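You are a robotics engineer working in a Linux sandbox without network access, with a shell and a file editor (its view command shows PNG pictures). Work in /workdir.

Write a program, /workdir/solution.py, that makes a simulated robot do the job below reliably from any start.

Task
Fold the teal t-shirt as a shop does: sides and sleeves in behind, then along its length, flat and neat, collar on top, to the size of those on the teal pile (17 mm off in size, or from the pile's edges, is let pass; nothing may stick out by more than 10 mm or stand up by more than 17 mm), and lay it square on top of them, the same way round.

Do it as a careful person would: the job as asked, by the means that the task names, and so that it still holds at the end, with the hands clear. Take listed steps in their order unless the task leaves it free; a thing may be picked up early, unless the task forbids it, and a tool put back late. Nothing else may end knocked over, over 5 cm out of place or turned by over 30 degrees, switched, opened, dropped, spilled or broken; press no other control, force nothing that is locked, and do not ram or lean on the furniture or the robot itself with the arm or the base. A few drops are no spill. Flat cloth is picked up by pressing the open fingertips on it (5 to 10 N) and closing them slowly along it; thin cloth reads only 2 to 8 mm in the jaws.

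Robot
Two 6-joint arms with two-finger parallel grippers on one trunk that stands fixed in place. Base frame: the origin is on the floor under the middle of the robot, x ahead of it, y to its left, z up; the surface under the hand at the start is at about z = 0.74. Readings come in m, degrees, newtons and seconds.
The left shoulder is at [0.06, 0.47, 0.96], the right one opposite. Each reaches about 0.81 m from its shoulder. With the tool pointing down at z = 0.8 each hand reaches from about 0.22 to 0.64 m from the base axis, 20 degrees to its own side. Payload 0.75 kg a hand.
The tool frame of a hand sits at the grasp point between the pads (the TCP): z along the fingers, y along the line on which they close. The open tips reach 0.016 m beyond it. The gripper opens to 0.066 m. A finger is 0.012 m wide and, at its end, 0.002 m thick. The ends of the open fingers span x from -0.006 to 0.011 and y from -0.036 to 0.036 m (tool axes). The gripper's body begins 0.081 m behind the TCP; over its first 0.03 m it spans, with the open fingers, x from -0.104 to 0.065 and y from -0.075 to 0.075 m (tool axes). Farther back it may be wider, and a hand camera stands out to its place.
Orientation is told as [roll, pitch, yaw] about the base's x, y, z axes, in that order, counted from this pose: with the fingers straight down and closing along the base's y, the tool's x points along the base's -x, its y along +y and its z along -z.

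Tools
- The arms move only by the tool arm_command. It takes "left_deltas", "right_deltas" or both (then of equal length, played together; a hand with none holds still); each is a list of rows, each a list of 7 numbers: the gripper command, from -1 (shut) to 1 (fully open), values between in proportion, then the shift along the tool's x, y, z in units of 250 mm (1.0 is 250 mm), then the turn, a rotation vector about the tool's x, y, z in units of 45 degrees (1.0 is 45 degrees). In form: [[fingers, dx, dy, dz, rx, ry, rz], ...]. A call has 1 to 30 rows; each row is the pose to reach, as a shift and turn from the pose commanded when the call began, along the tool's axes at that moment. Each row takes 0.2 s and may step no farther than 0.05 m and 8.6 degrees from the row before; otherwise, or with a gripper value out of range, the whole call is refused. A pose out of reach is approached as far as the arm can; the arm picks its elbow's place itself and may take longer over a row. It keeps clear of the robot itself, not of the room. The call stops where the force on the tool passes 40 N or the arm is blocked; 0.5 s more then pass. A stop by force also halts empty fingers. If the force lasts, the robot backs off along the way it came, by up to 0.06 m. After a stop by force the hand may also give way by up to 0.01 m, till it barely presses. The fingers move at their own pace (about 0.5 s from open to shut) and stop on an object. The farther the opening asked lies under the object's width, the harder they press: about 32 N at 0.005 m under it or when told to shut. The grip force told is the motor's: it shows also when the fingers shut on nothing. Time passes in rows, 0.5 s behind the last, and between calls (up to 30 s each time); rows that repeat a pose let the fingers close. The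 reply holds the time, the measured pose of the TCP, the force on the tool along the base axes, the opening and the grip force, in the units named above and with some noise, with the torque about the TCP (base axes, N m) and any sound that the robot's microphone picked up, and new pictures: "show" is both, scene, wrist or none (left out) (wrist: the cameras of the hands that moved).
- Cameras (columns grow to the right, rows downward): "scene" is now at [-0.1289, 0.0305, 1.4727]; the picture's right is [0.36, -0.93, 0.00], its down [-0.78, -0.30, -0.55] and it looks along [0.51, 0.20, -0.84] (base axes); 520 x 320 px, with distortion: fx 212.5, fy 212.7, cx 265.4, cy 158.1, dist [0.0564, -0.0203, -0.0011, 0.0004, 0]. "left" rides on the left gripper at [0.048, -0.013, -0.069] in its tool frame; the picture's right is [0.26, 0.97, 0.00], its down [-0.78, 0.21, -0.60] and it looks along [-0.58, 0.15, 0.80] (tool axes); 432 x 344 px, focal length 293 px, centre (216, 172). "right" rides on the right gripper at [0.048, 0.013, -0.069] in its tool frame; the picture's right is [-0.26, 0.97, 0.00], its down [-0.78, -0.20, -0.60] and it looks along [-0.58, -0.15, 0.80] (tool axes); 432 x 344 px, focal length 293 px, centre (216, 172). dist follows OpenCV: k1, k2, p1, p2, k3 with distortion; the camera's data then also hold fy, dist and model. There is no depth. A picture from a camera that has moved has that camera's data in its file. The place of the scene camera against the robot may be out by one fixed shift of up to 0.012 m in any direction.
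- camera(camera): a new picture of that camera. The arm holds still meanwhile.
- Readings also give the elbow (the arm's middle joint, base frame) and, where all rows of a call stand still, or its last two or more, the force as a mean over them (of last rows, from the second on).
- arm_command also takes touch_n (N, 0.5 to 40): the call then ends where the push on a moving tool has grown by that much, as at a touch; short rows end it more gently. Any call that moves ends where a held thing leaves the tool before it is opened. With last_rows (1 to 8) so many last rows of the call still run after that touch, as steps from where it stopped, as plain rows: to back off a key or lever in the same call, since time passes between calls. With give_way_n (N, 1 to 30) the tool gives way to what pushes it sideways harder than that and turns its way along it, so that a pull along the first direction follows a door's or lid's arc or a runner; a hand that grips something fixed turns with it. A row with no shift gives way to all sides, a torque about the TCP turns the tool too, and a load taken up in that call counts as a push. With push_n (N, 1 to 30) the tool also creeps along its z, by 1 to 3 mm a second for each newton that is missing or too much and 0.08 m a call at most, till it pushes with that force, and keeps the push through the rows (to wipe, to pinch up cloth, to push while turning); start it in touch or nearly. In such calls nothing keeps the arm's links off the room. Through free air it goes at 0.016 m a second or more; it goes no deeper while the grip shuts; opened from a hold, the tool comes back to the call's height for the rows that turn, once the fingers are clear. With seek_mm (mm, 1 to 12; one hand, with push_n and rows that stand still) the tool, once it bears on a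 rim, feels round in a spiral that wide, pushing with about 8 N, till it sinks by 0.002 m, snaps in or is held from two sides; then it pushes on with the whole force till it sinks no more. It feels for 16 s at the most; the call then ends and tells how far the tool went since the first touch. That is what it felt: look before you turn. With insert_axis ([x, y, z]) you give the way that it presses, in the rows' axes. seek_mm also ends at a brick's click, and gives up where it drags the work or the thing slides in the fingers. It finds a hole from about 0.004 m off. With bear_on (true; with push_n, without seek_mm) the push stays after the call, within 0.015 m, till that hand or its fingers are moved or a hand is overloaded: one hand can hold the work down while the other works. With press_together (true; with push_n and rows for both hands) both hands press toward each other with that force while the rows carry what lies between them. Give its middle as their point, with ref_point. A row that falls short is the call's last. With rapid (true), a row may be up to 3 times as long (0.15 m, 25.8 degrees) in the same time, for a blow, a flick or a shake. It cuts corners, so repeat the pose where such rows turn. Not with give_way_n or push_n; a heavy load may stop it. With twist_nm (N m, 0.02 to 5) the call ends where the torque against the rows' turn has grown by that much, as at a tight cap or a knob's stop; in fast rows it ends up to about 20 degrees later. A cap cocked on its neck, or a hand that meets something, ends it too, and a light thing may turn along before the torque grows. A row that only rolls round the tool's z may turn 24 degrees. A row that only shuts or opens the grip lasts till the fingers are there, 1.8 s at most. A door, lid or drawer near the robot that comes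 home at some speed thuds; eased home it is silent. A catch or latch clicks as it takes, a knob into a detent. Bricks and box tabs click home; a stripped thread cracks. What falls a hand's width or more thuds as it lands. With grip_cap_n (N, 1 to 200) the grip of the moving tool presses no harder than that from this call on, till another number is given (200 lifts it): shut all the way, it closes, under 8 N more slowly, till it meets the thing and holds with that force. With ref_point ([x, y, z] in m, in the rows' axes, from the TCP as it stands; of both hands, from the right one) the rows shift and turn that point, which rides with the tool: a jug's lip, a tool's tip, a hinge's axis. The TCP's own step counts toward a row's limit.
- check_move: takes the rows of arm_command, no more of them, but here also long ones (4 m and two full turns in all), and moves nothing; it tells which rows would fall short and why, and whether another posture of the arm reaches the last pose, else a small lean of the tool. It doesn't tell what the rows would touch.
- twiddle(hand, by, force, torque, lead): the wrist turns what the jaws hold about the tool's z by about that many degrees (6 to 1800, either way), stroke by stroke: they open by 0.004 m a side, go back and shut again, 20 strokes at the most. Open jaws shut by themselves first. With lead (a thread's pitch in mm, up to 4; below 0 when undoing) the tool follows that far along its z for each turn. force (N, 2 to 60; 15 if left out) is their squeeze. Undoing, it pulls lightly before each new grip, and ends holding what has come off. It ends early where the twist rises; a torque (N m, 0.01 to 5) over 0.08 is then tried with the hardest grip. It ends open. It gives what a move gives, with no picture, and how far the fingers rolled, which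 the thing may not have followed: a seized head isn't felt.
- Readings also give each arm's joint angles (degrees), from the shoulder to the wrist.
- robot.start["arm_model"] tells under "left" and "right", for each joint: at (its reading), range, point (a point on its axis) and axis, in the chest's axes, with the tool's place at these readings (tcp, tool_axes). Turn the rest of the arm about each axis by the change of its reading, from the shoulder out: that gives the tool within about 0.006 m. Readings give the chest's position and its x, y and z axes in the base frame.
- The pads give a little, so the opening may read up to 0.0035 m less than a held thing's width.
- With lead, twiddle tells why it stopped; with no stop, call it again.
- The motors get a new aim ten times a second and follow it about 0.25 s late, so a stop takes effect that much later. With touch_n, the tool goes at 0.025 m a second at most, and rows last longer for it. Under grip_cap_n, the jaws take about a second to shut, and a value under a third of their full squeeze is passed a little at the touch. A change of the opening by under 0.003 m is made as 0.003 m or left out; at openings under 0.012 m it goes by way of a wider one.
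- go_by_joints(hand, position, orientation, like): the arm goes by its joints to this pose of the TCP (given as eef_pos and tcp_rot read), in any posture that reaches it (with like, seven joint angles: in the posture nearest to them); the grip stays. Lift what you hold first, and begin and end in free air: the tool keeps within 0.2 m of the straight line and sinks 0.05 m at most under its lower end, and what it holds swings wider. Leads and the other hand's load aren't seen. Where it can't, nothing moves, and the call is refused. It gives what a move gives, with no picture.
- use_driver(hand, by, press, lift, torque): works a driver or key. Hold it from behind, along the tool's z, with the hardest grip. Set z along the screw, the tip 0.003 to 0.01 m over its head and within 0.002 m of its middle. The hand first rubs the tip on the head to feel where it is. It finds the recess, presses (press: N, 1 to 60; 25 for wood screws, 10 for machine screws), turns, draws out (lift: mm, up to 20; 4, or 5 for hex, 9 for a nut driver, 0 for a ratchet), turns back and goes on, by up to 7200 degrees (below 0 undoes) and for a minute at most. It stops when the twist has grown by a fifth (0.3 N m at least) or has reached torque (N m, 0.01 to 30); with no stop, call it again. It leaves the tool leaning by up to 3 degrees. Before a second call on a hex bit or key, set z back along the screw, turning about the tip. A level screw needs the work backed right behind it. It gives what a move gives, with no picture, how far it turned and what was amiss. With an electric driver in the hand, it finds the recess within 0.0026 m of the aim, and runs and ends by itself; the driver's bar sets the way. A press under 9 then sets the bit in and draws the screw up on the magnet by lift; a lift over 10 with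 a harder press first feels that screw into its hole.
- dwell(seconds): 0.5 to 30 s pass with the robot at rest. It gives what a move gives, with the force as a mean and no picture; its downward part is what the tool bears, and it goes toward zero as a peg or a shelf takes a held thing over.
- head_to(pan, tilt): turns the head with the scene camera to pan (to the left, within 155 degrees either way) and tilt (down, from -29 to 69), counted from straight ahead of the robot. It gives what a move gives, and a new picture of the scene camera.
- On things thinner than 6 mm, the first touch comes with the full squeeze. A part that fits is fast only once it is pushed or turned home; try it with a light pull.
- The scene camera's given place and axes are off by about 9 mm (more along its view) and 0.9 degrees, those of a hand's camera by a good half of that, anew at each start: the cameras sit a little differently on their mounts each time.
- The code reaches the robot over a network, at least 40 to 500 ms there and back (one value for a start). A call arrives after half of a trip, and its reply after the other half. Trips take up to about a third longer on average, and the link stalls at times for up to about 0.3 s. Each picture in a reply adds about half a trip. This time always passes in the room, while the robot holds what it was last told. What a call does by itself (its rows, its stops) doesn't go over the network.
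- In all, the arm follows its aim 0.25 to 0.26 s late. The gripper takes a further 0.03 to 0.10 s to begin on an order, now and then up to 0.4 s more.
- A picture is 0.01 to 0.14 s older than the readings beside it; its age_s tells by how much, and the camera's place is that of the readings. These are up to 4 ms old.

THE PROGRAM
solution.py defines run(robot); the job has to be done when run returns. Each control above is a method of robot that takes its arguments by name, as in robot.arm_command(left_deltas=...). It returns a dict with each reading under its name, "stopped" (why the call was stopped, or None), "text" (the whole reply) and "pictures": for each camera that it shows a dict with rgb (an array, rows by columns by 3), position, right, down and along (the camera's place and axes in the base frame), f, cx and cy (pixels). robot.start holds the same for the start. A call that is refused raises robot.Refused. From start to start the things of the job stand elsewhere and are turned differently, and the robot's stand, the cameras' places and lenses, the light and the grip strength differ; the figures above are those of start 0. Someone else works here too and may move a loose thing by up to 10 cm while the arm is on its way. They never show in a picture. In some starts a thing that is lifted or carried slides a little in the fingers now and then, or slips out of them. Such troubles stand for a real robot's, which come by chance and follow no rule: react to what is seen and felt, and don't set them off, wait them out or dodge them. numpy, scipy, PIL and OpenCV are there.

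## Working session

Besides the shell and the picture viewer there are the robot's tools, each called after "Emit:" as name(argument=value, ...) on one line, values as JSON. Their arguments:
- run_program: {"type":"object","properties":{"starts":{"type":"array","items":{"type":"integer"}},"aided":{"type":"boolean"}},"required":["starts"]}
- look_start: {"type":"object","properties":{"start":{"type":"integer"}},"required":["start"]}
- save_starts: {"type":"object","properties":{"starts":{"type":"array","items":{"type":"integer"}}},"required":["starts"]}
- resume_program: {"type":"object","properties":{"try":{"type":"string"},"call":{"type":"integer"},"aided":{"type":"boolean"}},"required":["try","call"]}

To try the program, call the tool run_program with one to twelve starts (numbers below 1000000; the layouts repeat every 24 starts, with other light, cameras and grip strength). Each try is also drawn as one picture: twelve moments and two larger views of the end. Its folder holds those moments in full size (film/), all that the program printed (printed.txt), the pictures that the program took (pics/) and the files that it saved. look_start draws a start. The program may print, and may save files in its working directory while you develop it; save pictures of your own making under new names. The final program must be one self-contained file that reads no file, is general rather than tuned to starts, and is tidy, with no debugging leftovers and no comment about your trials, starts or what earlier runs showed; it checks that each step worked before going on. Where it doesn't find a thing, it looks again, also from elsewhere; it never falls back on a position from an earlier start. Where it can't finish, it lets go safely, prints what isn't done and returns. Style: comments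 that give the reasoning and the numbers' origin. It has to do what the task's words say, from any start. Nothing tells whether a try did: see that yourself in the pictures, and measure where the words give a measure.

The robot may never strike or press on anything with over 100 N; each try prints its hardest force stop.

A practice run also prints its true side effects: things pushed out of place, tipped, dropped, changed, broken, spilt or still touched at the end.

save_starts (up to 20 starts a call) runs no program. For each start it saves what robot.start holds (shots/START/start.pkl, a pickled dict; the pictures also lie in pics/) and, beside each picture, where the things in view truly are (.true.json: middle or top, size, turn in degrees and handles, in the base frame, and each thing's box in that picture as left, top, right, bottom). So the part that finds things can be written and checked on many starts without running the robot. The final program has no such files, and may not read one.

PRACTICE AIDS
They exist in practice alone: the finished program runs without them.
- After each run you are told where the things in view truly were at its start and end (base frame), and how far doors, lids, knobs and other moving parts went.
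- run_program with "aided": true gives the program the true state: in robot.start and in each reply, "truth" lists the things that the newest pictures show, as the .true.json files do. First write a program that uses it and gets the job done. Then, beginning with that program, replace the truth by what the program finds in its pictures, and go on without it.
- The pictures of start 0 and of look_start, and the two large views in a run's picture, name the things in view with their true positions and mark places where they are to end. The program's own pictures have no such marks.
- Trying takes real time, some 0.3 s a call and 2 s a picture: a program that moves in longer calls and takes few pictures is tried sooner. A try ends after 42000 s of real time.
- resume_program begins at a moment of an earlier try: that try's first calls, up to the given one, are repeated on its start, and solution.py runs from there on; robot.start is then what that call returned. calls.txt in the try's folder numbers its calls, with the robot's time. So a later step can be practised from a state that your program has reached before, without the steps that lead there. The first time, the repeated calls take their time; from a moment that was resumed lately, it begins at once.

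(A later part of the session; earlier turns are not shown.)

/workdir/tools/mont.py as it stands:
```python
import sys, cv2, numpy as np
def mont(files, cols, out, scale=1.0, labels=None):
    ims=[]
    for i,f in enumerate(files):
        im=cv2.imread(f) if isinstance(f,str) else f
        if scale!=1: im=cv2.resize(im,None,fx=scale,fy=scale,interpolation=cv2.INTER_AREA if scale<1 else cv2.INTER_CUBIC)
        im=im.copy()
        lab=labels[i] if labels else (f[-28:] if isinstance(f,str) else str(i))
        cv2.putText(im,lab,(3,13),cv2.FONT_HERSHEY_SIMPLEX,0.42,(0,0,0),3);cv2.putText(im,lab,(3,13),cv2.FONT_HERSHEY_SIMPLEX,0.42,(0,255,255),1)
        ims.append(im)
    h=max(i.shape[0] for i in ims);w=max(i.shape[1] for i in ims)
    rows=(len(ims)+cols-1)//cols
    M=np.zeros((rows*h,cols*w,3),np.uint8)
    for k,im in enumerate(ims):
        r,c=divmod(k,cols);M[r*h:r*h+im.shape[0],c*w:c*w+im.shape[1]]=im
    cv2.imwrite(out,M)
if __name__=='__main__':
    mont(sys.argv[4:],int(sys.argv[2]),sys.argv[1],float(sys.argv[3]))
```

Emit:
run_program(starts=[0,1,2,3,5,6], aided=true)

```text
start 0: the program ran to its end; ended at 24 s after 8 calls; force stops 0; side effects: none; picture: runs/004_start0/film.png
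truly, at the start (base frame, m): teal t-shirt middle [0.423, 0.073, 0.768], its own corners (two of the hem, then the upper outer ends) [[0.37, 0.112, 0.742], [0.367, 0.02, 0.742], [0.386, -0.016, 0.741], [0.41, 0.166, 0.741]], the middle of its top edge [0.51, 0.02, 0.742], 21% lying open; folded teal t-shirt middle [0.45, -0.392, 0.792], turned -94.0 degrees
truly, at the end (base frame, m): teal t-shirt middle [0.423, 0.073, 0.768], its own corners (two of the hem, then the upper outer ends) [[0.37, 0.112, 0.742], [0.367, 0.02, 0.742], [0.386, -0.016, 0.741], [0.41, 0.166, 0.741]], the middle of its top edge [0.51, 0.02, 0.742], 21% lying open; folded teal t-shirt middle [0.45, -0.392, 0.792], turned -94.0 degrees; folded teal t-shirt middle [0.453, -0.401, 0.771], turned -93.0 degrees; folded teal t-shirt middle [0.458, -0.397, 0.75], turned -95.0 degrees
wall 1798784277.6393843
[1]  both t=3.7 real=2 stop=None
     left [0.3009, 0.4988, 0.9982] [-0.8, 0.0, 0.0] F [2.3, -1.3, 0.5] gap 0.066 0.1
     right [0.2977, -0.4997, 1.0749] [1.1, 0.3, -0.1] F [-0.5, 1.0, -1.4] gap 0.066 0.0
[2] head t=5.5 real=3 stop=None
[3]  right t=9.4 real=5 stop=None
     right [0.3667, -0.0351, 0.9237] [-1.1, 15.2, 53.0] F [-2.0, -2.3, -0.5] gap 0.066 0.1
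[4]  right t=11.8 real=7 stop=None
     right [0.3464, -0.045, 0.8523] [0.2, -8.9, 56.1] F [1.8, 3.0, -0.7] gap 0.066 0.1
[5]  right t=15.6 real=9 stop=None
     right [0.2989, -0.5003, 1.0415] [2.3, -0.1, 0.7] F [-0.8, 0.1, -1.7] gap 0.066 0.1
[6]  left t=18.7 real=11 stop=None
     left [0.3549, 0.1511, 0.9181] [1.0, 15.8, -47.0] F [-2.1, 1.8, 0.0] gap 0.066 0.0
[7]  left t=20.9 real=12 stop=None
     left [0.3294, 0.1729, 0.8555] [-0.2, -9.7, -48.0] F [2.6, -0.7, -1.0] gap 0.066 0.1
[8]  left t=24.2 real=14 stop=None
     left [0.2961, 0.5012, 1.0447] [-1.6, 0.4, 0.3] F [-1.0, 0.5, -1.4] gap 0.066 0.1
wall 1798784291.3311796

start 1: the program ran to its end; ended at 24 s after 8 calls; force stops 0; side effects: none; picture: runs/004_start1/film.png
truly, at the start (base frame, m): teal t-shirt middle [0.398, 0.022, 0.768], its own corners (two of the hem, then the upper outer ends) [[0.335, 0.039, 0.742], [0.365, -0.048, 0.742], [0.395, -0.075, 0.741], [0.353, 0.104, 0.741]], the middle of its top edge [0.498, 0.003, 0.742], 21% lying open
truly, at the end (base frame, m): teal t-shirt middle [0.398, 0.022, 0.768], its own corners (two of the hem, then the upper outer ends) [[0.335, 0.039, 0.742], [0.365, -0.048, 0.742], [0.395, -0.075, 0.741], [0.353, 0.104, 0.741]], the middle of its top edge [0.498, 0.003, 0.742], 21% lying open; folded teal t-shirt middle [0.501, -0.489, 0.792], turned -91.0 degrees; folded teal t-shirt middle [0.506, -0.496, 0.771], turned -90.0 degrees; folded teal t-shirt middle [0.51, -0.492, 0.75], turned -93.0 degrees
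wall 1798784278.1553202
[1]  both t=3.5 real=2 stop=None
     left [0.2996, 0.4978, 1.0003] [-0.6, 0.3, 0.1] F [0.7, 0.3, 0.3] gap 0.0659 0.0
     right [0.2994, -0.4986, 1.075] [1.1, 0.3, -0.2] F [0.2, 0.2, -0.6] gap 0.0659 0.1
[2] head t=4.9 real=3 stop=None
[3]  right t=8.7 real=5 stop=None
     right [0.3437, -0.0649, 0.9172] [-1.0, 15.6, 55.0] F [-2.3, -3.6, -0.3] gap 0.0659 0.0
[4]  right t=10.9 real=7 stop=None
     right [0.3188, -0.0948, 0.8531] [-0.1, -9.0, 55.5] F [1.8, 2.9, -1.0] gap 0.0659 0.0
[5]  right t=14.6 real=8 stop=None
     right [0.2982, -0.4987, 1.0448] [1.9, -0.1, 0.3] F [-0.1, -0.1, -0.7] gap 0.0659 0.0
[6]  left t=17.8 real=10 stop=None
     left [0.3372, 0.1066, 0.9171] [1.0, 15.6, -52.3] F [-0.7, 2.5, -0.1] gap 0.0659 0.0
[7]  left t=20.1 real=12 stop=None
     left [0.3159, 0.1323, 0.8558] [0.1, -9.6, -53.7] F [1.5, -1.0, -0.9] gap 0.0659 0.1
[8]  left t=23.5 real=13 stop=None
     left [0.2954, 0.4992, 1.0425] [-1.8, 0.4, 0.1] F [-0.7, 0.7, -0.5] gap 0.0659 0.1
wall 1798784291.4170315

start 2: the program ran to its end; ended at 21 s after 8 calls; force stops 0; side effects: none; picture: runs/004_start2/film.png
truly, at the start (base frame, m): teal t-shirt middle [0.386, -0.03, 0.768], its own corners (two of the hem, then the upper outer ends) [[0.321, -0.022, 0.742], [0.363, -0.104, 0.742], [0.397, -0.125, 0.741], [0.329, 0.045, 0.741]], the middle of its top edge [0.487, -0.034, 0.742], 20% lying open; folded teal t-shirt middle [0.357, -0.592, 0.792], turned -117.0 degrees; folded teal t-shirt middle [0.356, -0.596, 0.771], turned -116.0 degrees; folded teal t-shirt middle [0.363, -0.593, 0.75], turned -119.0 degrees
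truly, at the end (base frame, m): teal t-shirt middle [0.386, -0.03, 0.768], its own corners (two of the hem, then the upper outer ends) [[0.321, -0.022, 0.742], [0.363, -0.104, 0.742], [0.397, -0.125, 0.741], [0.329, 0.045, 0.741]], the middle of its top edge [0.487, -0.034, 0.742], 20% lying open; folded teal t-shirt middle [0.357, -0.592, 0.792], turned -117.0 degrees; folded teal t-shirt middle [0.356, -0.596, 0.771], turned -116.0 degrees; folded teal t-shirt middle [0.363, -0.593, 0.75], turned -119.0 degrees
wall 1798784278.21392
[1]  both t=4.0 real=2 stop=None
     left [0.2995, 0.4975, 0.9985] [-1.2, -0.3, -0.2] F [0.7, -1.2, 0.5] gap 0.066 0.0
     right [0.302, -0.4994, 1.0798] [0.6, -0.2, -0.1] F [1.8, 0.4, 0.1] gap 0.066 0.1
[2] head t=5.2 real=3 stop=None
[3]  right t=8.2 real=5 stop=None
     right [0.3243, -0.1138, 0.9144] [-0.7, 15.7, 52.8] F [-2.6, -2.1, -1.2] gap 0.066 0.1
[4]  right t=10.0 real=6 stop=None
     right [0.303, -0.141, 0.8577] [0.1, -9.3, 53.8] F [1.5, 2.1, -0.3] gap 0.066 0.0
[5]  right t=13.0 real=8 stop=None
     right [0.2955, -0.5014, 1.0457] [1.7, 0.0, 0.4] F [-1.3, 0.5, -1.2] gap 0.066 0.2
[6]  left t=16.2 real=10 stop=None
     left [0.3348, 0.0603, 0.9148] [0.6, 16.0, -56.1] F [-0.8, 3.2, 0.1] gap 0.066 0.1
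[7]  left t=17.9 real=11 stop=None
     left [0.3104, 0.086, 0.8548] [0.0, -9.3, -57.1] F [2.8, -2.4, -0.8] gap 0.066 0.1
[8]  left t=21.1 real=13 stop=None
     left [0.2963, 0.499, 1.0445] [-1.9, 0.0, -0.2] F [-1.1, -0.6, -1.1] gap 0.066 0.1
wall 1798784291.0387788

start 3: the program ran to its end; ended at 23 s after 8 calls; force stops 0; side effects: none; picture: runs/004_start3/film.png
truly, at the start (base frame, m): teal t-shirt middle [0.446, -0.095, 0.768], its own corners (two of the hem, then the upper outer ends) [[0.388, -0.065, 0.742], [0.399, -0.156, 0.742], [0.423, -0.189, 0.741], [0.419, -0.006, 0.741]], the middle of its top edge [0.54, -0.135, 0.742], 21% lying open
truly, at the end (base frame, m): teal t-shirt middle [0.446, -0.095, 0.768], its own corners (two of the hem, then the upper outer ends) [[0.388, -0.065, 0.742], [0.399, -0.156, 0.742], [0.423, -0.189, 0.741], [0.419, -0.006, 0.741]], the middle of its top edge [0.54, -0.135, 0.742], 21% lying open; folded teal t-shirt middle [0.443, -0.523, 0.792], turned -74.0 degrees; folded teal t-shirt middle [0.45, -0.528, 0.771], turned -73.0 degrees; folded teal t-shirt middle [0.453, -0.518, 0.75], turned -75.0 degrees
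wall 1798784278.0796547
[1]  both t=3.6 real=2 stop=None
     left [0.3015, 0.4979, 0.998] [-1.4, -0.1, 0.0] F [1.9, 0.2, 1.4] gap 0.0659 0.1
     right [0.2963, -0.4981, 1.076] [1.0, 0.4, -0.1] F [0.1, 0.7, -0.6] gap 0.0659 0.0
[2] head t=5.0 real=3 stop=None
[3]  right t=8.1 real=5 stop=None
     right [0.3778, -0.1717, 0.9186] [-0.9, 15.5, 43.5] F [-2.4, -2.2, 0.7] gap 0.0659 0.1
[4]  right t=10.1 real=6 stop=None
     right [0.348, -0.1917, 0.8564] [0.1, -9.5, 44.5] F [2.2, 1.8, -1.1] gap 0.0659 0.0
[5]  right t=13.2 real=8 stop=None
     right [0.2951, -0.4962, 1.0428] [1.5, 0.6, 0.3] F [0.6, -0.1, -0.6] gap 0.0659 0.1
[6]  left t=16.7 real=10 stop=None
     left [0.3826, 0.0432, 0.9222] [1.5, 14.3, -49.2] F [-0.2, 1.0, 0.3] gap 0.0659 0.1
[7]  left t=18.8 real=11 stop=None
     left [0.367, 0.0221, 0.8491] [0.1, -8.8, -55.8] F [2.6, -2.7, -0.6] gap 0.0659 0.1
[8]  left t=22.6 real=13 stop=None
     left [0.2948, 0.5002, 1.0436] [-2.2, 0.3, -0.4] F [0.3, 0.0, -1.2] gap 0.0659 0.0
wall 1798784290.8889465

start 5: the program ran to its end; ended at 21 s after 8 calls; force stops 0; side effects: none; picture: runs/004_start5/film.png
truly, at the start (base frame, m): teal t-shirt middle [0.4, -0.067, 0.768], its own corners (two of the hem, then the upper outer ends) [[0.336, -0.052, 0.742], [0.369, -0.138, 0.742], [0.4, -0.164, 0.741], [0.352, 0.013, 0.741]], the middle of its top edge [0.501, -0.083, 0.742], 20% lying open
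truly, at the end (base frame, m): teal t-shirt middle [0.4, -0.067, 0.768], its own corners (two of the hem, then the upper outer ends) [[0.336, -0.052, 0.742], [0.369, -0.138, 0.742], [0.4, -0.164, 0.741], [0.352, 0.013, 0.741]], the middle of its top edge [0.501, -0.083, 0.742], 20% lying open; folded teal t-shirt middle [0.392, -0.641, 0.792], turned -77.0 degrees; folded teal t-shirt middle [0.398, -0.643, 0.771], turned -75.0 degrees; folded teal t-shirt middle [0.403, -0.634, 0.75], turned -78.0 degrees
wall 1798784277.8555698
[1]  both t=3.8 real=2 stop=None
     left [0.3005, 0.4961, 0.9985] [-1.1, -0.1, 0.1] F [2.1, -0.6, -0.2] gap 0.0661 0.2
     right [0.3011, -0.4978, 1.0803] [0.5, 0.2, -0.1] F [1.2, -1.0, 1.7] gap 0.0661 0.0
[2] head t=5.0 real=3 stop=None
[3]  right t=7.9 real=5 stop=None
     right [0.3346, -0.151, 0.9137] [-0.7, 15.7, 49.6] F [-2.2, -2.2, 0.1] gap 0.0661 0.0
[4]  right t=9.6 real=6 stop=None
     right [0.313, -0.1725, 0.8602] [-0.2, -9.6, 49.9] F [2.0, 1.5, -0.6] gap 0.0661 0.1
[5]  right t=12.2 real=7 stop=None
     right [0.2937, -0.4985, 1.039] [1.7, 0.3, 0.1] F [-0.5, 0.8, -1.2] gap 0.0661 0.0
[6]  left t=15.7 real=10 stop=None
     left [0.3488, 0.0242, 0.9127] [0.8, 16.0, -57.0] F [-1.7, 3.2, 0.0] gap 0.0661 0.0
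[7]  left t=17.4 real=11 stop=None
     left [0.3246, 0.0507, 0.8545] [-0.1, -9.6, -57.6] F [2.1, -2.8, -0.9] gap 0.0661 0.0
[8]  left t=20.7 real=12 stop=None
     left [0.2985, 0.4999, 1.0455] [-1.8, 0.1, -0.5] F [-1.0, 0.1, -2.2] gap 0.0661 0.1
wall 1798784290.251071

start 6: the program ran to its end; ended at 24 s after 8 calls; force stops 0; side effects: none; picture: runs/004_start6/film.png
truly, at the start (base frame, m): teal t-shirt middle [0.457, 0.142, 0.768], its own corners (two of the hem, then the upper outer ends) [[0.392, 0.152, 0.742], [0.431, 0.069, 0.742], [0.465, 0.046, 0.741], [0.403, 0.218, 0.741]], the middle of its top edge [0.558, 0.134, 0.742], 21% lying open; folded teal t-shirt middle [0.473, -0.405, 0.792], turned -57.0 degrees; folded teal t-shirt middle [0.479, -0.413, 0.771], turned -56.0 degrees; folded teal t-shirt middle [0.48, -0.405, 0.75], turned -59.0 degrees
truly, at the end (base frame, m): teal t-shirt middle [0.457, 0.142, 0.768], its own corners (two of the hem, then the upper outer ends) [[0.392, 0.152, 0.742], [0.431, 0.069, 0.742], [0.465, 0.046, 0.741], [0.403, 0.218, 0.741]], the middle of its top edge [0.558, 0.134, 0.742], 21% lying open; folded teal t-shirt middle [0.473, -0.405, 0.792], turned -57.0 degrees; folded teal t-shirt middle [0.479, -0.413, 0.771], turned -56.0 degrees; folded teal t-shirt middle [0.48, -0.405, 0.75], turned -59.0 degrees
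wall 1798784277.4893963
[1]  both t=3.9 real=2 stop=None
     left [0.3023, 0.4982, 0.9999] [-0.7, 0.1, 0.0] F [1.0, 0.1, 0.3] gap 0.0661 0.0
     right [0.2983, -0.4993, 1.0725] [1.2, 0.9, 0.0] F [0.4, 1.1, -1.3] gap 0.0661 0.1
[2] head t=5.4 real=3 stop=None
[3]  right t=9.2 real=5 stop=None
     right [0.3875, -0.0483, 0.9556] [-2.0, 11.6, 46.0] F [-0.6, 0.4, 0.4] gap 0.0661 0.0
[4]  right t=11.4 real=7 stop=None
     right [0.3808, 0.018, 0.8376] [0.0, -7.2, 56.8] F [1.6, 1.7, -0.6] gap 0.0661 0.1
[5]  right t=15.6 real=9 stop=None
     right [0.2952, -0.4986, 1.042] [2.7, 0.0, 0.5] F [1.1, 0.3, -0.9] gap 0.0661 0.1
[6]  left t=18.2 real=10 stop=None
     left [0.3775, 0.2091, 0.9159] [1.0, 15.7, -38.9] F [-3.0, 1.5, 0.2] gap 0.0661 0.1
[7]  left t=20.4 real=12 stop=None
     left [0.3502, 0.2291, 0.8574] [-0.2, -9.5, -40.0] F [1.3, -1.0, 0.0] gap 0.0661 0.1
[8]  left t=23.4 real=13 stop=None
     left [0.2958, 0.5002, 1.0449] [-1.5, -0.1, 0.0] F [0.0, -1.1, -0.5] gap 0.0661 0.1
wall 1798784290.4807029
```

```bash
cd /workdir; python3 tools/mont.py v/m.png 4 1.0 runs/004_start{0,1,3}/pics/00{3,4}_right.png runs/004_start{0,1,3}/pics/00{6,7}_left.png
```

```text
(no output)
```

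View /workdir/v/m.png

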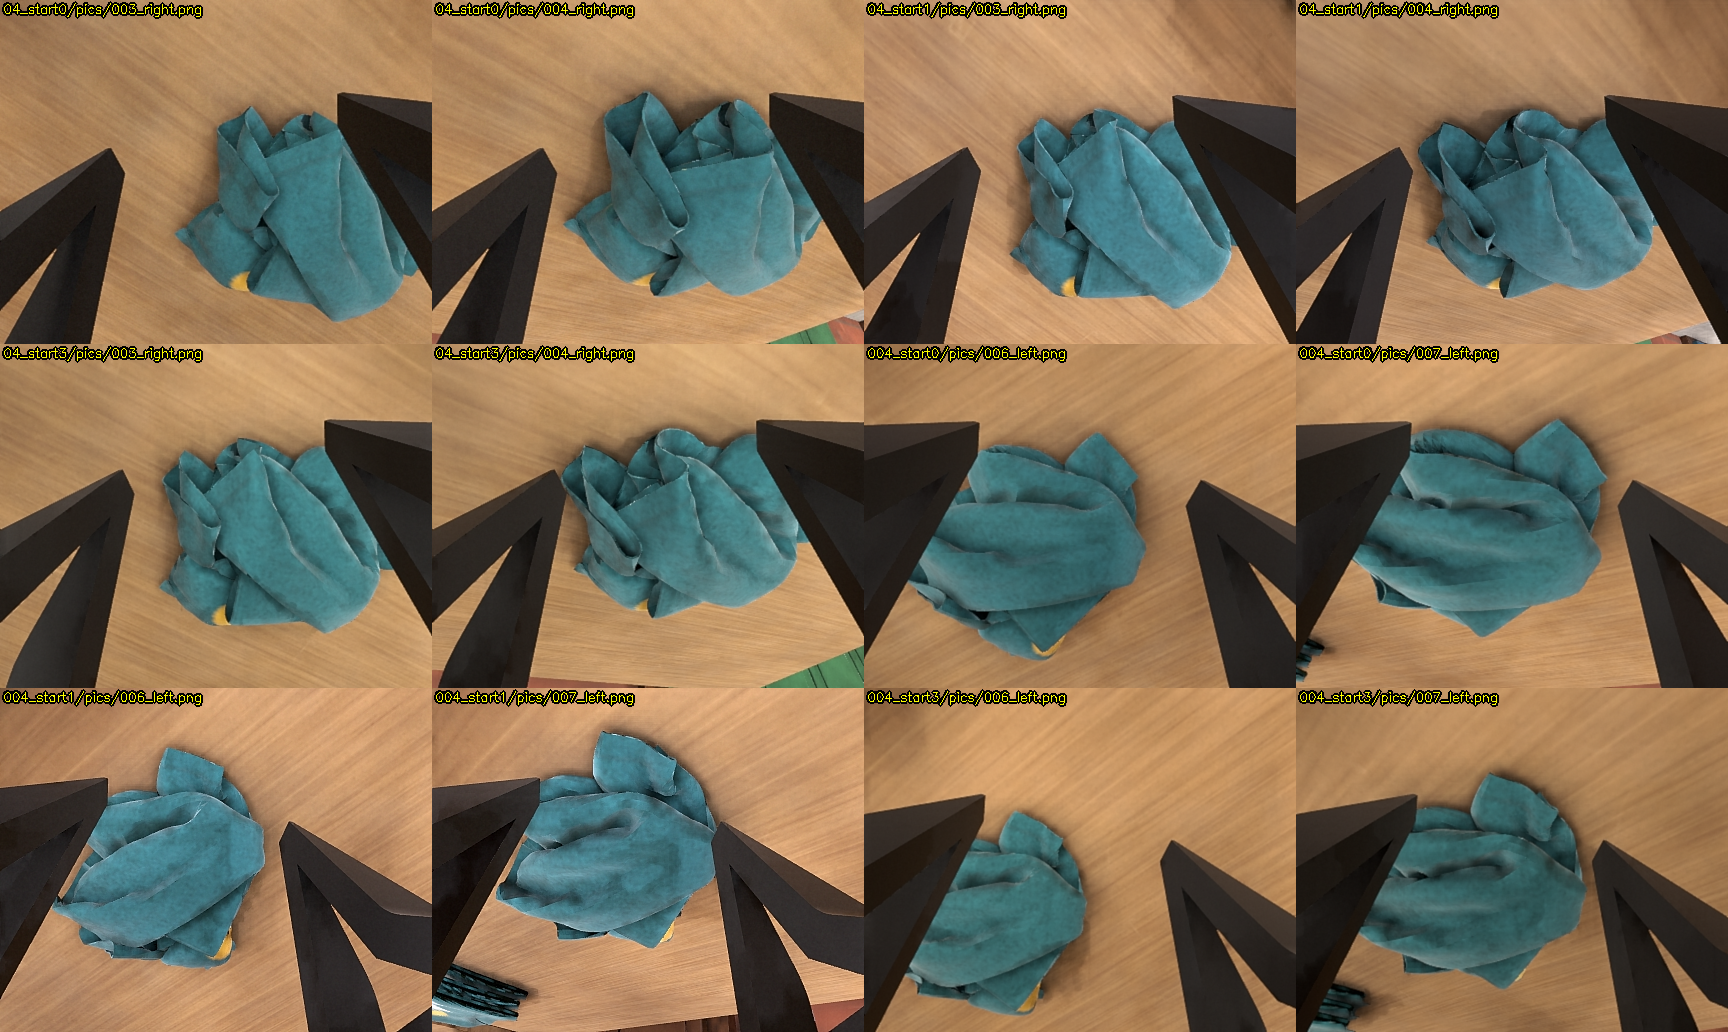

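```bash
cd /workdir; cat > exp/lib0.py <<'E'
import time, math, pickle
import numpy as np, cv2
from scipy.spatial.transform import Rotation as Rot, Slerp
R0=np.diag([-1.,1.,-1.])
SH={'left':np.array([0.06,0.47,0.96]),'right':np.array([0.06,-0.47,0.96])}
SG={'left':1,'right':-1}
LOG=open('log.txt','w')
def say(*a): print(*a,file=LOG,flush=True)
def rot_of(rpy): return Rot.from_euler('xyz',rpy,degrees=True).as_matrix()@R0
def rpy_of(R): return Rot.from_matrix(R@R0).as_euler('xyz',degrees=True)
def ori(yaw=0,tilt=0,toward=None):
    a=math.radians(yaw if toward is None else toward)
    return Rot.from_rotvec(np.array([math.sin(a),-math.cos(a),0])*math.radians(tilt)).as_matrix()@rot_of([0,0,yaw])
def azim(h,p): return math.degrees(math.atan2(p[1]-SH[h][1],p[0]-SH[h][0]))
def margin(h,p,R):
    w=np.asarray(p)-0.2*R[:,2]-SH[h]; r=math.hypot(w[0],w[1]); d=math.hypot(r,w[2])
    m=0.6-d
    if m>-0.005:
        q2=math.degrees(math.atan2(r,w[2])-math.acos(min(1,(0.3058**2+d*d-0.09)/(2*0.3058*d))))-11.3
        m=min(m,(67-q2)*0.001)
    return m
def reach_ori(h,p,yaw=None,lo=0,hi=42):
    yaw=azim(h,p) if yaw is None else yaw
    for t in np.arange(lo,hi,2.0):
        if margin(h,p,ori(yaw,t))>0: break
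    return ori(yaw,t)
class Bot:
    def __init__(s,robot):
        s.r=robot; s.last=robot.start; s.g={h:(1.0 if robot.start[h+'_finger_gap']>0.02 else -1.0) for h in SH}; s.n=0; s.t0=time.time(); s.log=[('start',{k:v for k,v in robot.start.items() if k!='text'},None)]
        s.cmd={h:(s.pos(h),s.rot(h)) for h in SH}
    def pos(s,h): return np.array(s.last[h+'_eef_pos'])
    def rot(s,h): return rot_of(s.last[h+'_tcp_rot'])
    def sync(s,h): s.cmd[h]=(s.pos(h),s.rot(h))
    def note(s,r,tag=''):
        if 'left_eef_pos' in r: s.last=r
        s.n+=1
        s.log.append((tag,{k:v for k,v in r.items()},dict(s.cmd)))
        say(f"[{s.n}] {tag} t={r.get('time_s')} real={time.time()-s.t0:.0f} stop={r.get('stopped')}",[l for l in r['text'].split('\n') if 'reach' in l or 'sound' in l])
        for h in SH:
            if h+'_eef_pos' in r and (h in tag or 'both' in tag): say('    ',h,r[h+'_eef_pos'],r[h+'_tcp_rot'],'err',np.round(1000*(s.pos(h)-s.cmd[h][0])),'F',r[h+'_contact_force'],'gap',r[h+'_finger_gap'],r[h+'_finger_force'])
        try:
            t=shirt(r); say('     shirt',t['own_corners'],t['neck'],t['lies_open'],t['top_z'])
        except Exception: pass
        return r
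    def path(s,way,step=0.04,turn=7.5,hold=0,tag='',**kw):
        """way: {hand:[(p,R,g),...]} equal lengths"""
        hs=list(way); cur={h:(*s.cmd[h],s.g[h]) for h in hs}; base=dict(cur); rows={h:[] for h in hs}
        for k in range(len(way[hs[0]])):
            tg={}
            for h in hs:
                w=list(way[h][k])+[None,None]
                tg[h]=(cur[h][0] if w[0] is None else np.array(w[0],float),cur[h][1] if w[1] is None else w[1],cur[h][2] if w[2] is None else w[2])
            n=max(1,max(math.ceil(max(np.linalg.norm(tg[h][0]-cur[h][0])/step,np.degrees(Rot.from_matrix(cur[h][1].T@tg[h][1]).magnitude())/turn)) for h in hs))
            for h in hs:
                rv=Rot.from_matrix(cur[h][1].T@tg[h][1]).as_rotvec()
                for i in range(1,n+1):
                    u=i/n
                    rows[h].append((cur[h][0]+(tg[h][0]-cur[h][0])*u,cur[h][1]@Rot.from_rotvec(rv*u).as_matrix(),cur[h][2]+(tg[h][2]-cur[h][2])*u))
            cur=tg
        for h in hs:
            rows[h]+=[rows[h][-1]]*hold
            m=min(margin(h,p,R) for p,R,g in rows[h])
            if m<-0.002: say('   !! margin',h,round(m,3))
        N=len(rows[hs[0]])
        for a in range(0,N,30):
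            args={}
            for h in hs:
                p0,Rb,_=base[h]
                args[h+'_deltas']=[[float(g)]+list(map(float,Rb.T@(p-p0)/0.25))+list(map(float,np.degrees(Rot.from_matrix(Rb.T@R).as_rotvec())/45)) for p,R,g in rows[h][a:a+30]]
                base[h]=rows[h][a:a+30][-1]; s.g[h]=base[h][2]; s.cmd[h]=base[h][:2]
            k2=dict(kw)
            if a+30<N: k2.pop('show',None)
            r=s.note(s.r.arm_command(**args,**k2),tag+' '+(hs[0] if len(hs)==1 else 'both'))
            if r['stopped'] or 'out of reach' in r['text'] or 'push_n' in kw:
                for h in hs: s.sync(h)
                break
        return r
    def go(s,h,p=None,R=None,g=None,**kw): return s.path({h:[(p,R,g)]},**kw)
    def cam(s,c): return s.note(s.r.camera(camera=c),'cam_'+c[0])
    def head(s,pan,tilt): return s.note(s.r.head_to(pan=pan,tilt=tilt),'head')
    def save(s): pickle.dump(s.log,open('log.pkl','wb'))
def things(r):
    t=r.get('truth'); return t['things'] if isinstance(t,dict) else t
def shirt(r): return [x for x in things(r) if x['name']=='teal t-shirt'][0]
def which(robot):
    c=shirt(robot.start)['centre']
    import glob,json
    for i in range(20):
        t=json.load(open(f'/workdir/shots/{i}/pics/000_scene.true.json'))['things'][0]['centre']
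        if abs(t[0]-c[0])+abs(t[1]-c[1])<0.002: return i
E
cat > exp/e3.py <<'E'
def run(robot):
    b=Bot(robot)
    sh=shirt(robot.start); c=np.array(sh['centre']); oc=np.array(sh['own_corners'])
    key=int(round(c[0]*1000))
    var={423:0,398:1,386:2,446:3,400:4,457:5,464:6,381:7}[key]
    b.head(0,45)
    P={'right':oc[2].copy(),'left':oc[3].copy()}
    u=(P['left']-P['right']); u/=np.linalg.norm(u)
    v=np.array([u[1],-u[0],0])
    P['right']+=u*0.008+v*0.015; P['left']+=-u*0.012-v*0.012
    for h in P: P[h][2]=0.775
    R={h:reach_ori(h,P[h]-[0,0,0.025],lo=14) for h in P}
    b.path({h:[(P[h]+[0,0.02*SG[h],0.09],R[h],0.7)] for h in P},step=0.045,show='both')
    b.path({h:[(P[h],R[h],0.7)] for h in P},show='wrist')
    b.path({h:[(None,None,0.7)]*5+[(None,None,g) for g in (0.3,-0.1,-0.5,-1,-1,-1)] for h in P},push_n=7,show='wrist')
    def both(x,w,z,t=30,yaw=50): return {h:([x,SG[h]*w,z],ori(-SG[h]*yaw,t)) for h in P}
    def seq(*ws): return {h:[w[h] for w in ws] for h in P}
    b.path(seq({h:(b.pos(h)+[0,0.01*SG[h],0.1],None) for h in P},both(0.45,0.17,1.2,50)),step=0.045,show='both')
    b.path(seq(both(0.45,0.20,1.2,50)),show='both')
    b.path(seq(both(0.45,0.22,1.2,50)),show='both')
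    w=0.21
    if var%4==0: b.path(seq(both(0.66,w,1.16,50,35),both(0.62,w,1.08,40,35),both(0.30,w,0.79,20),both(0.27,w,0.77,20)),step=0.045,show='scene')
    if var%4==1: b.path(seq(both(0.27,w,1.16,30),both(0.30,w,1.08,30),both(0.60,w,0.80,30,35),both(0.66,w,0.775,35,30)),step=0.045,show='scene')
    if var%4==2:
        b.path(seq(both(0.30,w,1.14,40,40)),step=0.045)
        b.path(seq(both(0.42,w,1.14,45,40),both(0.56,w,1.12,50,40),both(0.62,w,1.02,45,40),both(0.52,w,0.90,35,40),both(0.40,w,0.82,25,40),both(0.28,w,0.775,20,45)),step=0.149,turn=25,rapid=True,show='scene')
    if var%4==3: b.path(seq(both(0.68,w,1.12,50,35),both(0.66,w,0.90,40,35),both(0.60,w,0.80,35,35),both(0.27,w,0.78,20)),step=0.045,show='scene')
    b.path({h:[(None,None,1),(None,None,1),(b.cmd[h][0]+[0,0.03*SG[h],0.06],None,1),([0.3,0.48*SG[h],0.98],ori(-SG[h]*20,0),1)] for h in P},step=0.048,show='scene')
    b.go('left',[0.36,0.12,1.05],ori(-50,15),show='wrist')
    b.save()
E
cat exp/lib0.py exp/e3.py > solution.py
```

```text
(no output)
```

Emit:
run_program(starts=[0,1,2,3,5,6,7,8], aided=true)

```text
start 0: the program ran to its end; ended at 35 s after 10 calls; force stops 0; side effects: none; picture: runs/005_start0/film.png
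truly, at the start (base frame, m): teal t-shirt middle [0.423, 0.073, 0.768], its own corners (two of the hem, then the upper outer ends) [[0.37, 0.112, 0.742], [0.367, 0.02, 0.742], [0.386, -0.016, 0.741], [0.41, 0.166, 0.741]], the middle of its top edge [0.51, 0.02, 0.742], 21% lying open; folded teal t-shirt middle [0.45, -0.392, 0.792], turned -94.0 degrees
truly, at the end (base frame, m): teal t-shirt middle [0.36, 0.01, 0.747], its own corners (two of the hem, then the upper outer ends) [[0.541, 0.18, 0.742], [0.543, -0.146, 0.749], [0.274, -0.216, 0.743], [0.291, 0.213, 0.753]], the middle of its top edge [0.399, -0.008, 0.748], 67% lying open; folded teal t-shirt middle [0.45, -0.392, 0.792], turned -94.0 degrees; folded teal t-shirt middle [0.453, -0.401, 0.771], turned -93.0 degrees; folded teal t-shirt middle [0.458, -0.397, 0.75], turned -95.0 degrees

start 1: the program ran to its end; ended at 40 s after 10 calls; force stops 0; side effects: none; picture: runs/005_start1/film.png
truly, at the start (base frame, m): teal t-shirt middle [0.398, 0.022, 0.768], its own corners (two of the hem, then the upper outer ends) [[0.335, 0.039, 0.742], [0.365, -0.048, 0.742], [0.395, -0.075, 0.741], [0.353, 0.104, 0.741]], the middle of its top edge [0.498, 0.003, 0.742], 21% lying open
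truly, at the end (base frame, m): teal t-shirt middle [0.46, -0.193, 0.755], its own corners (two of the hem, then the upper outer ends) [[0.443, -0.179, 0.742], [0.373, -0.242, 0.788], [0.648, -0.203, 0.743], [0.442, -0.131, 0.742]], the middle of its top edge [0.478, -0.272, 0.742], 31% lying open; folded teal t-shirt middle [0.501, -0.489, 0.792], turned -91.0 degrees; folded teal t-shirt middle [0.506, -0.496, 0.771], turned -90.0 degrees; folded teal t-shirt middle [0.51, -0.492, 0.75], turned -93.0 degrees

start 2: the program ran to its end; ended at 30 s after 11 calls; force stops 0; side effects: none; picture: runs/005_start2/film.png
truly, at the start (base frame, m): teal t-shirt middle [0.386, -0.03, 0.768], its own corners (two of the hem, then the upper outer ends) [[0.321, -0.022, 0.742], [0.363, -0.104, 0.742], [0.397, -0.125, 0.741], [0.329, 0.045, 0.741]], the middle of its top edge [0.487, -0.034, 0.742], 20% lying open; folded teal t-shirt middle [0.357, -0.592, 0.792], turned -117.0 degrees; folded teal t-shirt middle [0.356, -0.596, 0.771], turned -116.0 degrees; folded teal t-shirt middle [0.363, -0.593, 0.75], turned -119.0 degrees
truly, at the end (base frame, m): teal t-shirt middle [0.44, -0.182, 0.761], its own corners (two of the hem, then the upper outer ends) [[0.379, -0.221, 0.742], [0.535, -0.257, 0.741], [0.27, -0.206, 0.744], [0.409, -0.152, 0.741]], the middle of its top edge [0.511, -0.229, 0.781], 22% lying open; folded teal t-shirt middle [0.357, -0.592, 0.792], turned -117.0 degrees; folded teal t-shirt middle [0.356, -0.596, 0.771], turned -116.0 degrees; folded teal t-shirt middle [0.363, -0.593, 0.75], turned -119.0 degrees

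start 3: the program ran to its end; ended at 34 s after 10 calls; force stops 0; side effects: none; picture: runs/005_start3/film.png
truly, at the start (base frame, m): teal t-shirt middle [0.446, -0.095, 0.768], its own corners (two of the hem, then the upper outer ends) [[0.388, -0.065, 0.742], [0.399, -0.156, 0.742], [0.423, -0.189, 0.741], [0.419, -0.006, 0.741]], the middle of its top edge [0.54, -0.135, 0.742], 21% lying open
truly, at the end (base frame, m): teal t-shirt middle [0.305, 0.044, 0.754], its own corners (two of the hem, then the upper outer ends) [[0.395, -0.002, 0.742], [0.31, -0.12, 0.742], [0.263, -0.153, 0.744], [0.288, 0.235, 0.754]], the middle of its top edge [0.389, 0.046, 0.759], 41% lying open; folded teal t-shirt middle [0.443, -0.523, 0.792], turned -74.0 degrees; folded teal t-shirt middle [0.45, -0.528, 0.771], turned -73.0 degrees; folded teal t-shirt middle [0.453, -0.518, 0.75], turned -75.0 degrees

start 5: the program ran to its end; ended at 34 s after 10 calls; force stops 0; side effects: none; picture: runs/005_start5/film.png
truly, at the start (base frame, m): teal t-shirt middle [0.4, -0.067, 0.768], its own corners (two of the hem, then the upper outer ends) [[0.336, -0.052, 0.742], [0.369, -0.138, 0.742], [0.4, -0.164, 0.741], [0.352, 0.013, 0.741]], the middle of its top edge [0.501, -0.083, 0.742], 20% lying open
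truly, at the end (base frame, m): teal t-shirt middle [0.292, -0.031, 0.75], its own corners (two of the hem, then the upper outer ends) [[0.42, -0.048, 0.742], [0.334, -0.164, 0.748], [0.288, -0.228, 0.741], [0.278, 0.191, 0.75]], the middle of its top edge [0.391, -0.016, 0.746], 42% lying open; folded teal t-shirt middle [0.392, -0.641, 0.792], turned -77.0 degrees; folded teal t-shirt middle [0.398, -0.643, 0.771], turned -75.0 degrees; folded teal t-shirt middle [0.403, -0.634, 0.75], turned -78.0 degrees

start 6: the program ran to its end; ended at 35 s after 10 calls; force stops 0; side effects: none; picture: runs/005_start6/film.png
truly, at the start (base frame, m): teal t-shirt middle [0.457, 0.142, 0.768], its own corners (two of the hem, then the upper outer ends) [[0.392, 0.152, 0.742], [0.431, 0.069, 0.742], [0.465, 0.046, 0.741], [0.403, 0.218, 0.741]], the middle of its top edge [0.558, 0.134, 0.742], 21% lying open; folded teal t-shirt middle [0.473, -0.405, 0.792], turned -57.0 degrees; folded teal t-shirt middle [0.479, -0.413, 0.771], turned -56.0 degrees; folded teal t-shirt middle [0.48, -0.405, 0.75], turned -59.0 degrees
truly, at the end (base frame, m): teal t-shirt middle [0.58, 0.008, 0.745], its own corners (two of the hem, then the upper outer ends) [[0.402, 0.183, 0.742], [0.391, -0.143, 0.742], [0.65, -0.238, 0.741], [0.632, 0.197, 0.743]], the middle of its top edge [0.55, -0.006, 0.742], 68% lying open; folded teal t-shirt middle [0.473, -0.405, 0.792], turned -57.0 degrees; folded teal t-shirt middle [0.479, -0.413, 0.771], turned -56.0 degrees; folded teal t-shirt middle [0.48, -0.405, 0.75], turned -59.0 degrees

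start 7: the program ran to its end; ended at 28 s after 11 calls; force stops 0; side effects: none; picture: runs/005_start7/film.png
truly, at the start (base frame, m): teal t-shirt middle [0.464, -0.069, 0.768], its own corners (two of the hem, then the upper outer ends) [[0.412, -0.03, 0.742], [0.407, -0.121, 0.742], [0.425, -0.158, 0.741], [0.454, 0.023, 0.741]], the middle of its top edge [0.549, -0.125, 0.742], 20% lying open; folded teal t-shirt middle [0.427, -0.647, 0.792], turned -112.0 degrees; folded teal t-shirt middle [0.426, -0.655, 0.771], turned -110.0 degrees; folded teal t-shirt middle [0.433, -0.649, 0.75], turned -113.0 degrees
truly, at the end (base frame, m): teal t-shirt middle [0.364, 0.005, 0.747], its own corners (two of the hem, then the upper outer ends) [[0.53, 0.18, 0.742], [0.551, -0.133, 0.744], [0.277, -0.228, 0.746], [0.29, 0.198, 0.747]], the middle of its top edge [0.403, -0.013, 0.746], 65% lying open; folded teal t-shirt middle [0.427, -0.647, 0.792], turned -112.0 degrees; folded teal t-shirt middle [0.426, -0.655, 0.771], turned -110.0 degrees; folded teal t-shirt middle [0.433, -0.649, 0.75], turned -113.0 degrees

start 8: the program ran to its end; ended at 31 s after 10 calls; force stops 0; side effects: none; picture: runs/005_start8/film.png
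truly, at the start (base frame, m): teal t-shirt middle [0.381, -0.036, 0.768], its own corners (two of the hem, then the upper outer ends) [[0.33, 0.005, 0.742], [0.321, -0.086, 0.742], [0.338, -0.123, 0.741], [0.373, 0.057, 0.741]], the middle of its top edge [0.464, -0.095, 0.742], 20% lying open; folded teal t-shirt middle [0.325, -0.515, 0.792], turned -70.0 degrees; folded teal t-shirt middle [0.331, -0.522, 0.771], turned -69.0 degrees; folded teal t-shirt middle [0.335, -0.512, 0.75], turned -72.0 degrees
truly, at the end (base frame, m): teal t-shirt middle [0.343, 0.011, 0.747], its own corners (two of the hem, then the upper outer ends) [[0.516, 0.163, 0.742], [0.523, -0.142, 0.742], [0.264, -0.225, 0.749], [0.276, 0.207, 0.749]], the middle of its top edge [0.384, -0.004, 0.746], 64% lying open; folded teal t-shirt middle [0.325, -0.515, 0.792], turned -70.0 degrees; folded teal t-shirt middle [0.331, -0.522, 0.771], turned -69.0 degrees; folded teal t-shirt middle [0.335, -0.512, 0.75], turned -72.0 degrees
```

```bash
cd /workdir; cat runs/005_start0/log.txt | cut -c1-220; cat > tools/crop.py <<'E'
import sys,glob,cv2,re
sys.path.insert(0,'/workdir/tools')
from mont import mont
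# usage: crop.py out cols scale x0 y0 x1 y1 files
out,cols,sc=sys.argv[1],int(sys.argv[2]),float(sys.argv[3]); x0,y0,x1,y1=map(int,sys.argv[4:8])
fs=sys.argv[8:]
mont([cv2.imread(f)[y0:y1,x0:x1] for f in fs],cols,out,sc,[re.sub(r'.*start(\d+).*/(\d+)_(.).*',r's\1 \2\3',f) for f in fs])
E
python3 tools/crop.py v/m.png 8 0.9 130 0 390 240 $(for k in 5 6 7; do for s in 0 1 2 3 5 6 7 8; do ls runs/005_start$s/pics/00${k}_scene.png; done; done) $(for s in 0 1 2 3 5 6 7 8; do ls runs/005_start$s/pics/*_scene.png | tail -2 | head -1; done) $(for s in 0 1 2 3 5 6 7 8; do ls runs/005_start$s/pics/*_scene.png | tail -1; done)
```

```text
[1] head t=1.5 real=1 stop=None []
     shirt [[0.37, 0.112, 0.742], [0.367, 0.02, 0.742], [0.386, -0.016, 0.741], [0.41, 0.166, 0.741]] [0.51, 0.02, 0.742] 0.21 0.813
[2]  both t=4.1 real=3 stop=None []
     left [0.3992, 0.1747, 0.8705] [0.0, -14.4, -42.7] err [ 3. -1.  6.] F [0.1, -0.5, 1.4] gap 0.0577 0.1
     right [0.3977, -0.0325, 0.8654] [0.1, -13.4, 52.9] err [-4. -2.  0.] F [-2.1, -2.9, -0.2] gap 0.0569 0.1
     shirt [[0.37, 0.112, 0.742], [0.367, 0.02, 0.742], [0.386, -0.016, 0.741], [0.41, 0.166, 0.741]] [0.51, 0.02, 0.742] 0.21 0.813
[3]  both t=6.2 real=7 stop=None []
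     left [0.3964, 0.1584, 0.7765] [0.0, -13.7, -42.9] err [-0.  3.  1.] F [-1.5, 0.7, 0.2] gap 0.0577 0.1
     right [0.4012, -0.0125, 0.777] [0.2, -13.5, 53.2] err [-1. -2.  2.] F [-2.3, -2.6, 0.8] gap 0.0569 0.2
     shirt [[0.37, 0.111, 0.742], [0.367, 0.02, 0.742], [0.386, -0.016, 0.741], [0.41, 0.166, 0.741]] [0.51, 0.02, 0.742] 0.2 0.812
[4]  both t=15.8 real=152 stop=None []
     left [0.4026, 0.1481, 0.7615] [-0.2, -14.9, -43.2] err [  6.  -8. -14.] F [-2.2, 2.3, 7.4] gap 0.007 7.5
     right [0.4081, 0.0004, 0.7597] [0.1, -15.0, 53.5] err [  6.  10. -15.] F [-2.1, -2.7, 8.5] gap 0.0034 31.9
     shirt [[0.374, 0.114, 0.742], [0.373, 0.023, 0.742], [0.401, -0.01, 0.741], [0.412, 0.152, 0.741]] [0.511, 0.019, 0.742] 0.18 0.812
[5]  both t=20.0 real=203 stop=None []
     left [0.4513, 0.1674, 1.1803] [-0.7, -47.4, -49.6] err [  1.  -3. -20.] F [-0.1, 0.5, -2.2] gap 0.0029 32.1
     right [0.4527, -0.1681, 1.1775] [0.9, -47.7, 49.3] err [  3.   2. -22.] F [1.0, 1.3, -2.0] gap 0.0034 32.3
     shirt [[0.457, 0.152, 0.86], [0.499, -0.155, 0.886], [0.452, -0.167, 1.155], [0.465, 0.16, 1.147]] [0.508, -0.018, 1.015] 0.2 1.195
[6]  both t=21.6 real=217 stop=None []
     left [0.4536, 0.1964, 1.1878] [-0.4, -48.4, -49.5] err [  4.  -4. -12.] F [1.0, -1.7, 0.4] gap 0.0029 31.8
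     right [0.4534, -0.1969, 1.1859] [0.6, -48.8, 49.2] err [  3.   3. -14.] F [2.4, 2.4, 0.8] gap 0.0034 31.9
     shirt [[0.454, 0.151, 0.874], [0.445, -0.162, 0.895], [0.453, -0.196, 1.164], [0.467, 0.187, 1.155]] [0.512, -0.015, 1.051] 0.19 1.203
[7]  both t=23.2 real=227 stop=None []
     left [0.4533, 0.2158, 1.1894] [-0.7, -48.7, -49.4] err [  3.  -4. -11.] F [2.2, -2.0, 0.8] gap 0.0029 32.0
     right [0.453, -0.2167, 1.1864] [0.8, -48.9, 49.3] err [  3.   3. -14.] F [1.9, 2.6, 1.5] gap 0.0034 31.8
     shirt [[0.461, 0.151, 0.893], [0.442, -0.152, 0.908], [0.453, -0.215, 1.164], [0.465, 0.203, 1.157]] [0.496, -0.016, 1.07] 0.17 1.204
   !! margin right -0.002
   !! margin left -0.002
[8]  both t=28.3 real=265 stop=None []
     left [0.2743, 0.2099, 0.7698] [0.2, -19.8, -49.2] err [ 4. -0. -0.] F [0.4, -0.8, 0.9] gap 0.0029 31.1
     right [0.2717, -0.2095, 0.7698] [0.2, -19.8, 49.6] err [ 2.  1. -0.] F [-0.1, 1.0, 0.9] gap 0.0034 32.2
     shirt [[0.541, 0.18, 0.742], [0.544, -0.145, 0.749], [0.266, -0.219, 0.75], [0.284, 0.213, 0.75]] [0.397, -0.008, 0.751] 0.64 0.783
[9]  both t=31.7 real=282 stop=None []
     left [0.2947, 0.4773, 0.9736] [-0.4, 0.5, -19.8] err [-5. -3. -6.] F [-1.4, 0.9, -1.6] gap 0.066 0.0
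     right [0.2945, -0.4792, 0.9716] [0.7, 0.5, 19.9] err [-6.  1. -8.] F [-0.9, -0.1, 0.2] gap 0.0655 0.0
     shirt [[0.541, 0.18, 0.742], [0.543, -0.146, 0.749], [0.274, -0.216, 0.743], [0.291, 0.213, 0.753]] [0.399, -0.008, 0.748] 0.67 0.77
[10]  left t=34.9 real=284 stop=None []
     left [0.3594, 0.123, 1.0412] [0.1, -13.9, -49.6] err [-1.  3. -9.] F [-2.0, 1.6, -1.3] gap 0.066 0.2
     shirt [[0.541, 0.18, 0.742], [0.543, -0.146, 0.749], [0.274, -0.216, 0.743], [0.291, 0.213, 0.753]] [0.399, -0.008, 0.748] 0.67 0.77ls: cannot access 'runs/005_start0/pics/005_scene.png': No such file or directory
ls: cannot access 'runs/005_start1/pics/005_scene.png': No such file or directory
ls: cannot access 'runs/005_start2/pics/005_scene.png': No such file or directory
ls: cannot access 'runs/005_start3/pics/005_scene.png': No such file or directory
ls: cannot access 'runs/005_start5/pics/005_scene.png': No such file or directory
ls: cannot access 'runs/005_start6/pics/005_scene.png': No such file or directory
ls: cannot access 'runs/005_start7/pics/005_scene.png': No such file or directory
ls: cannot access 'runs/005_start8/pics/005_scene.png': No such file or directory
```

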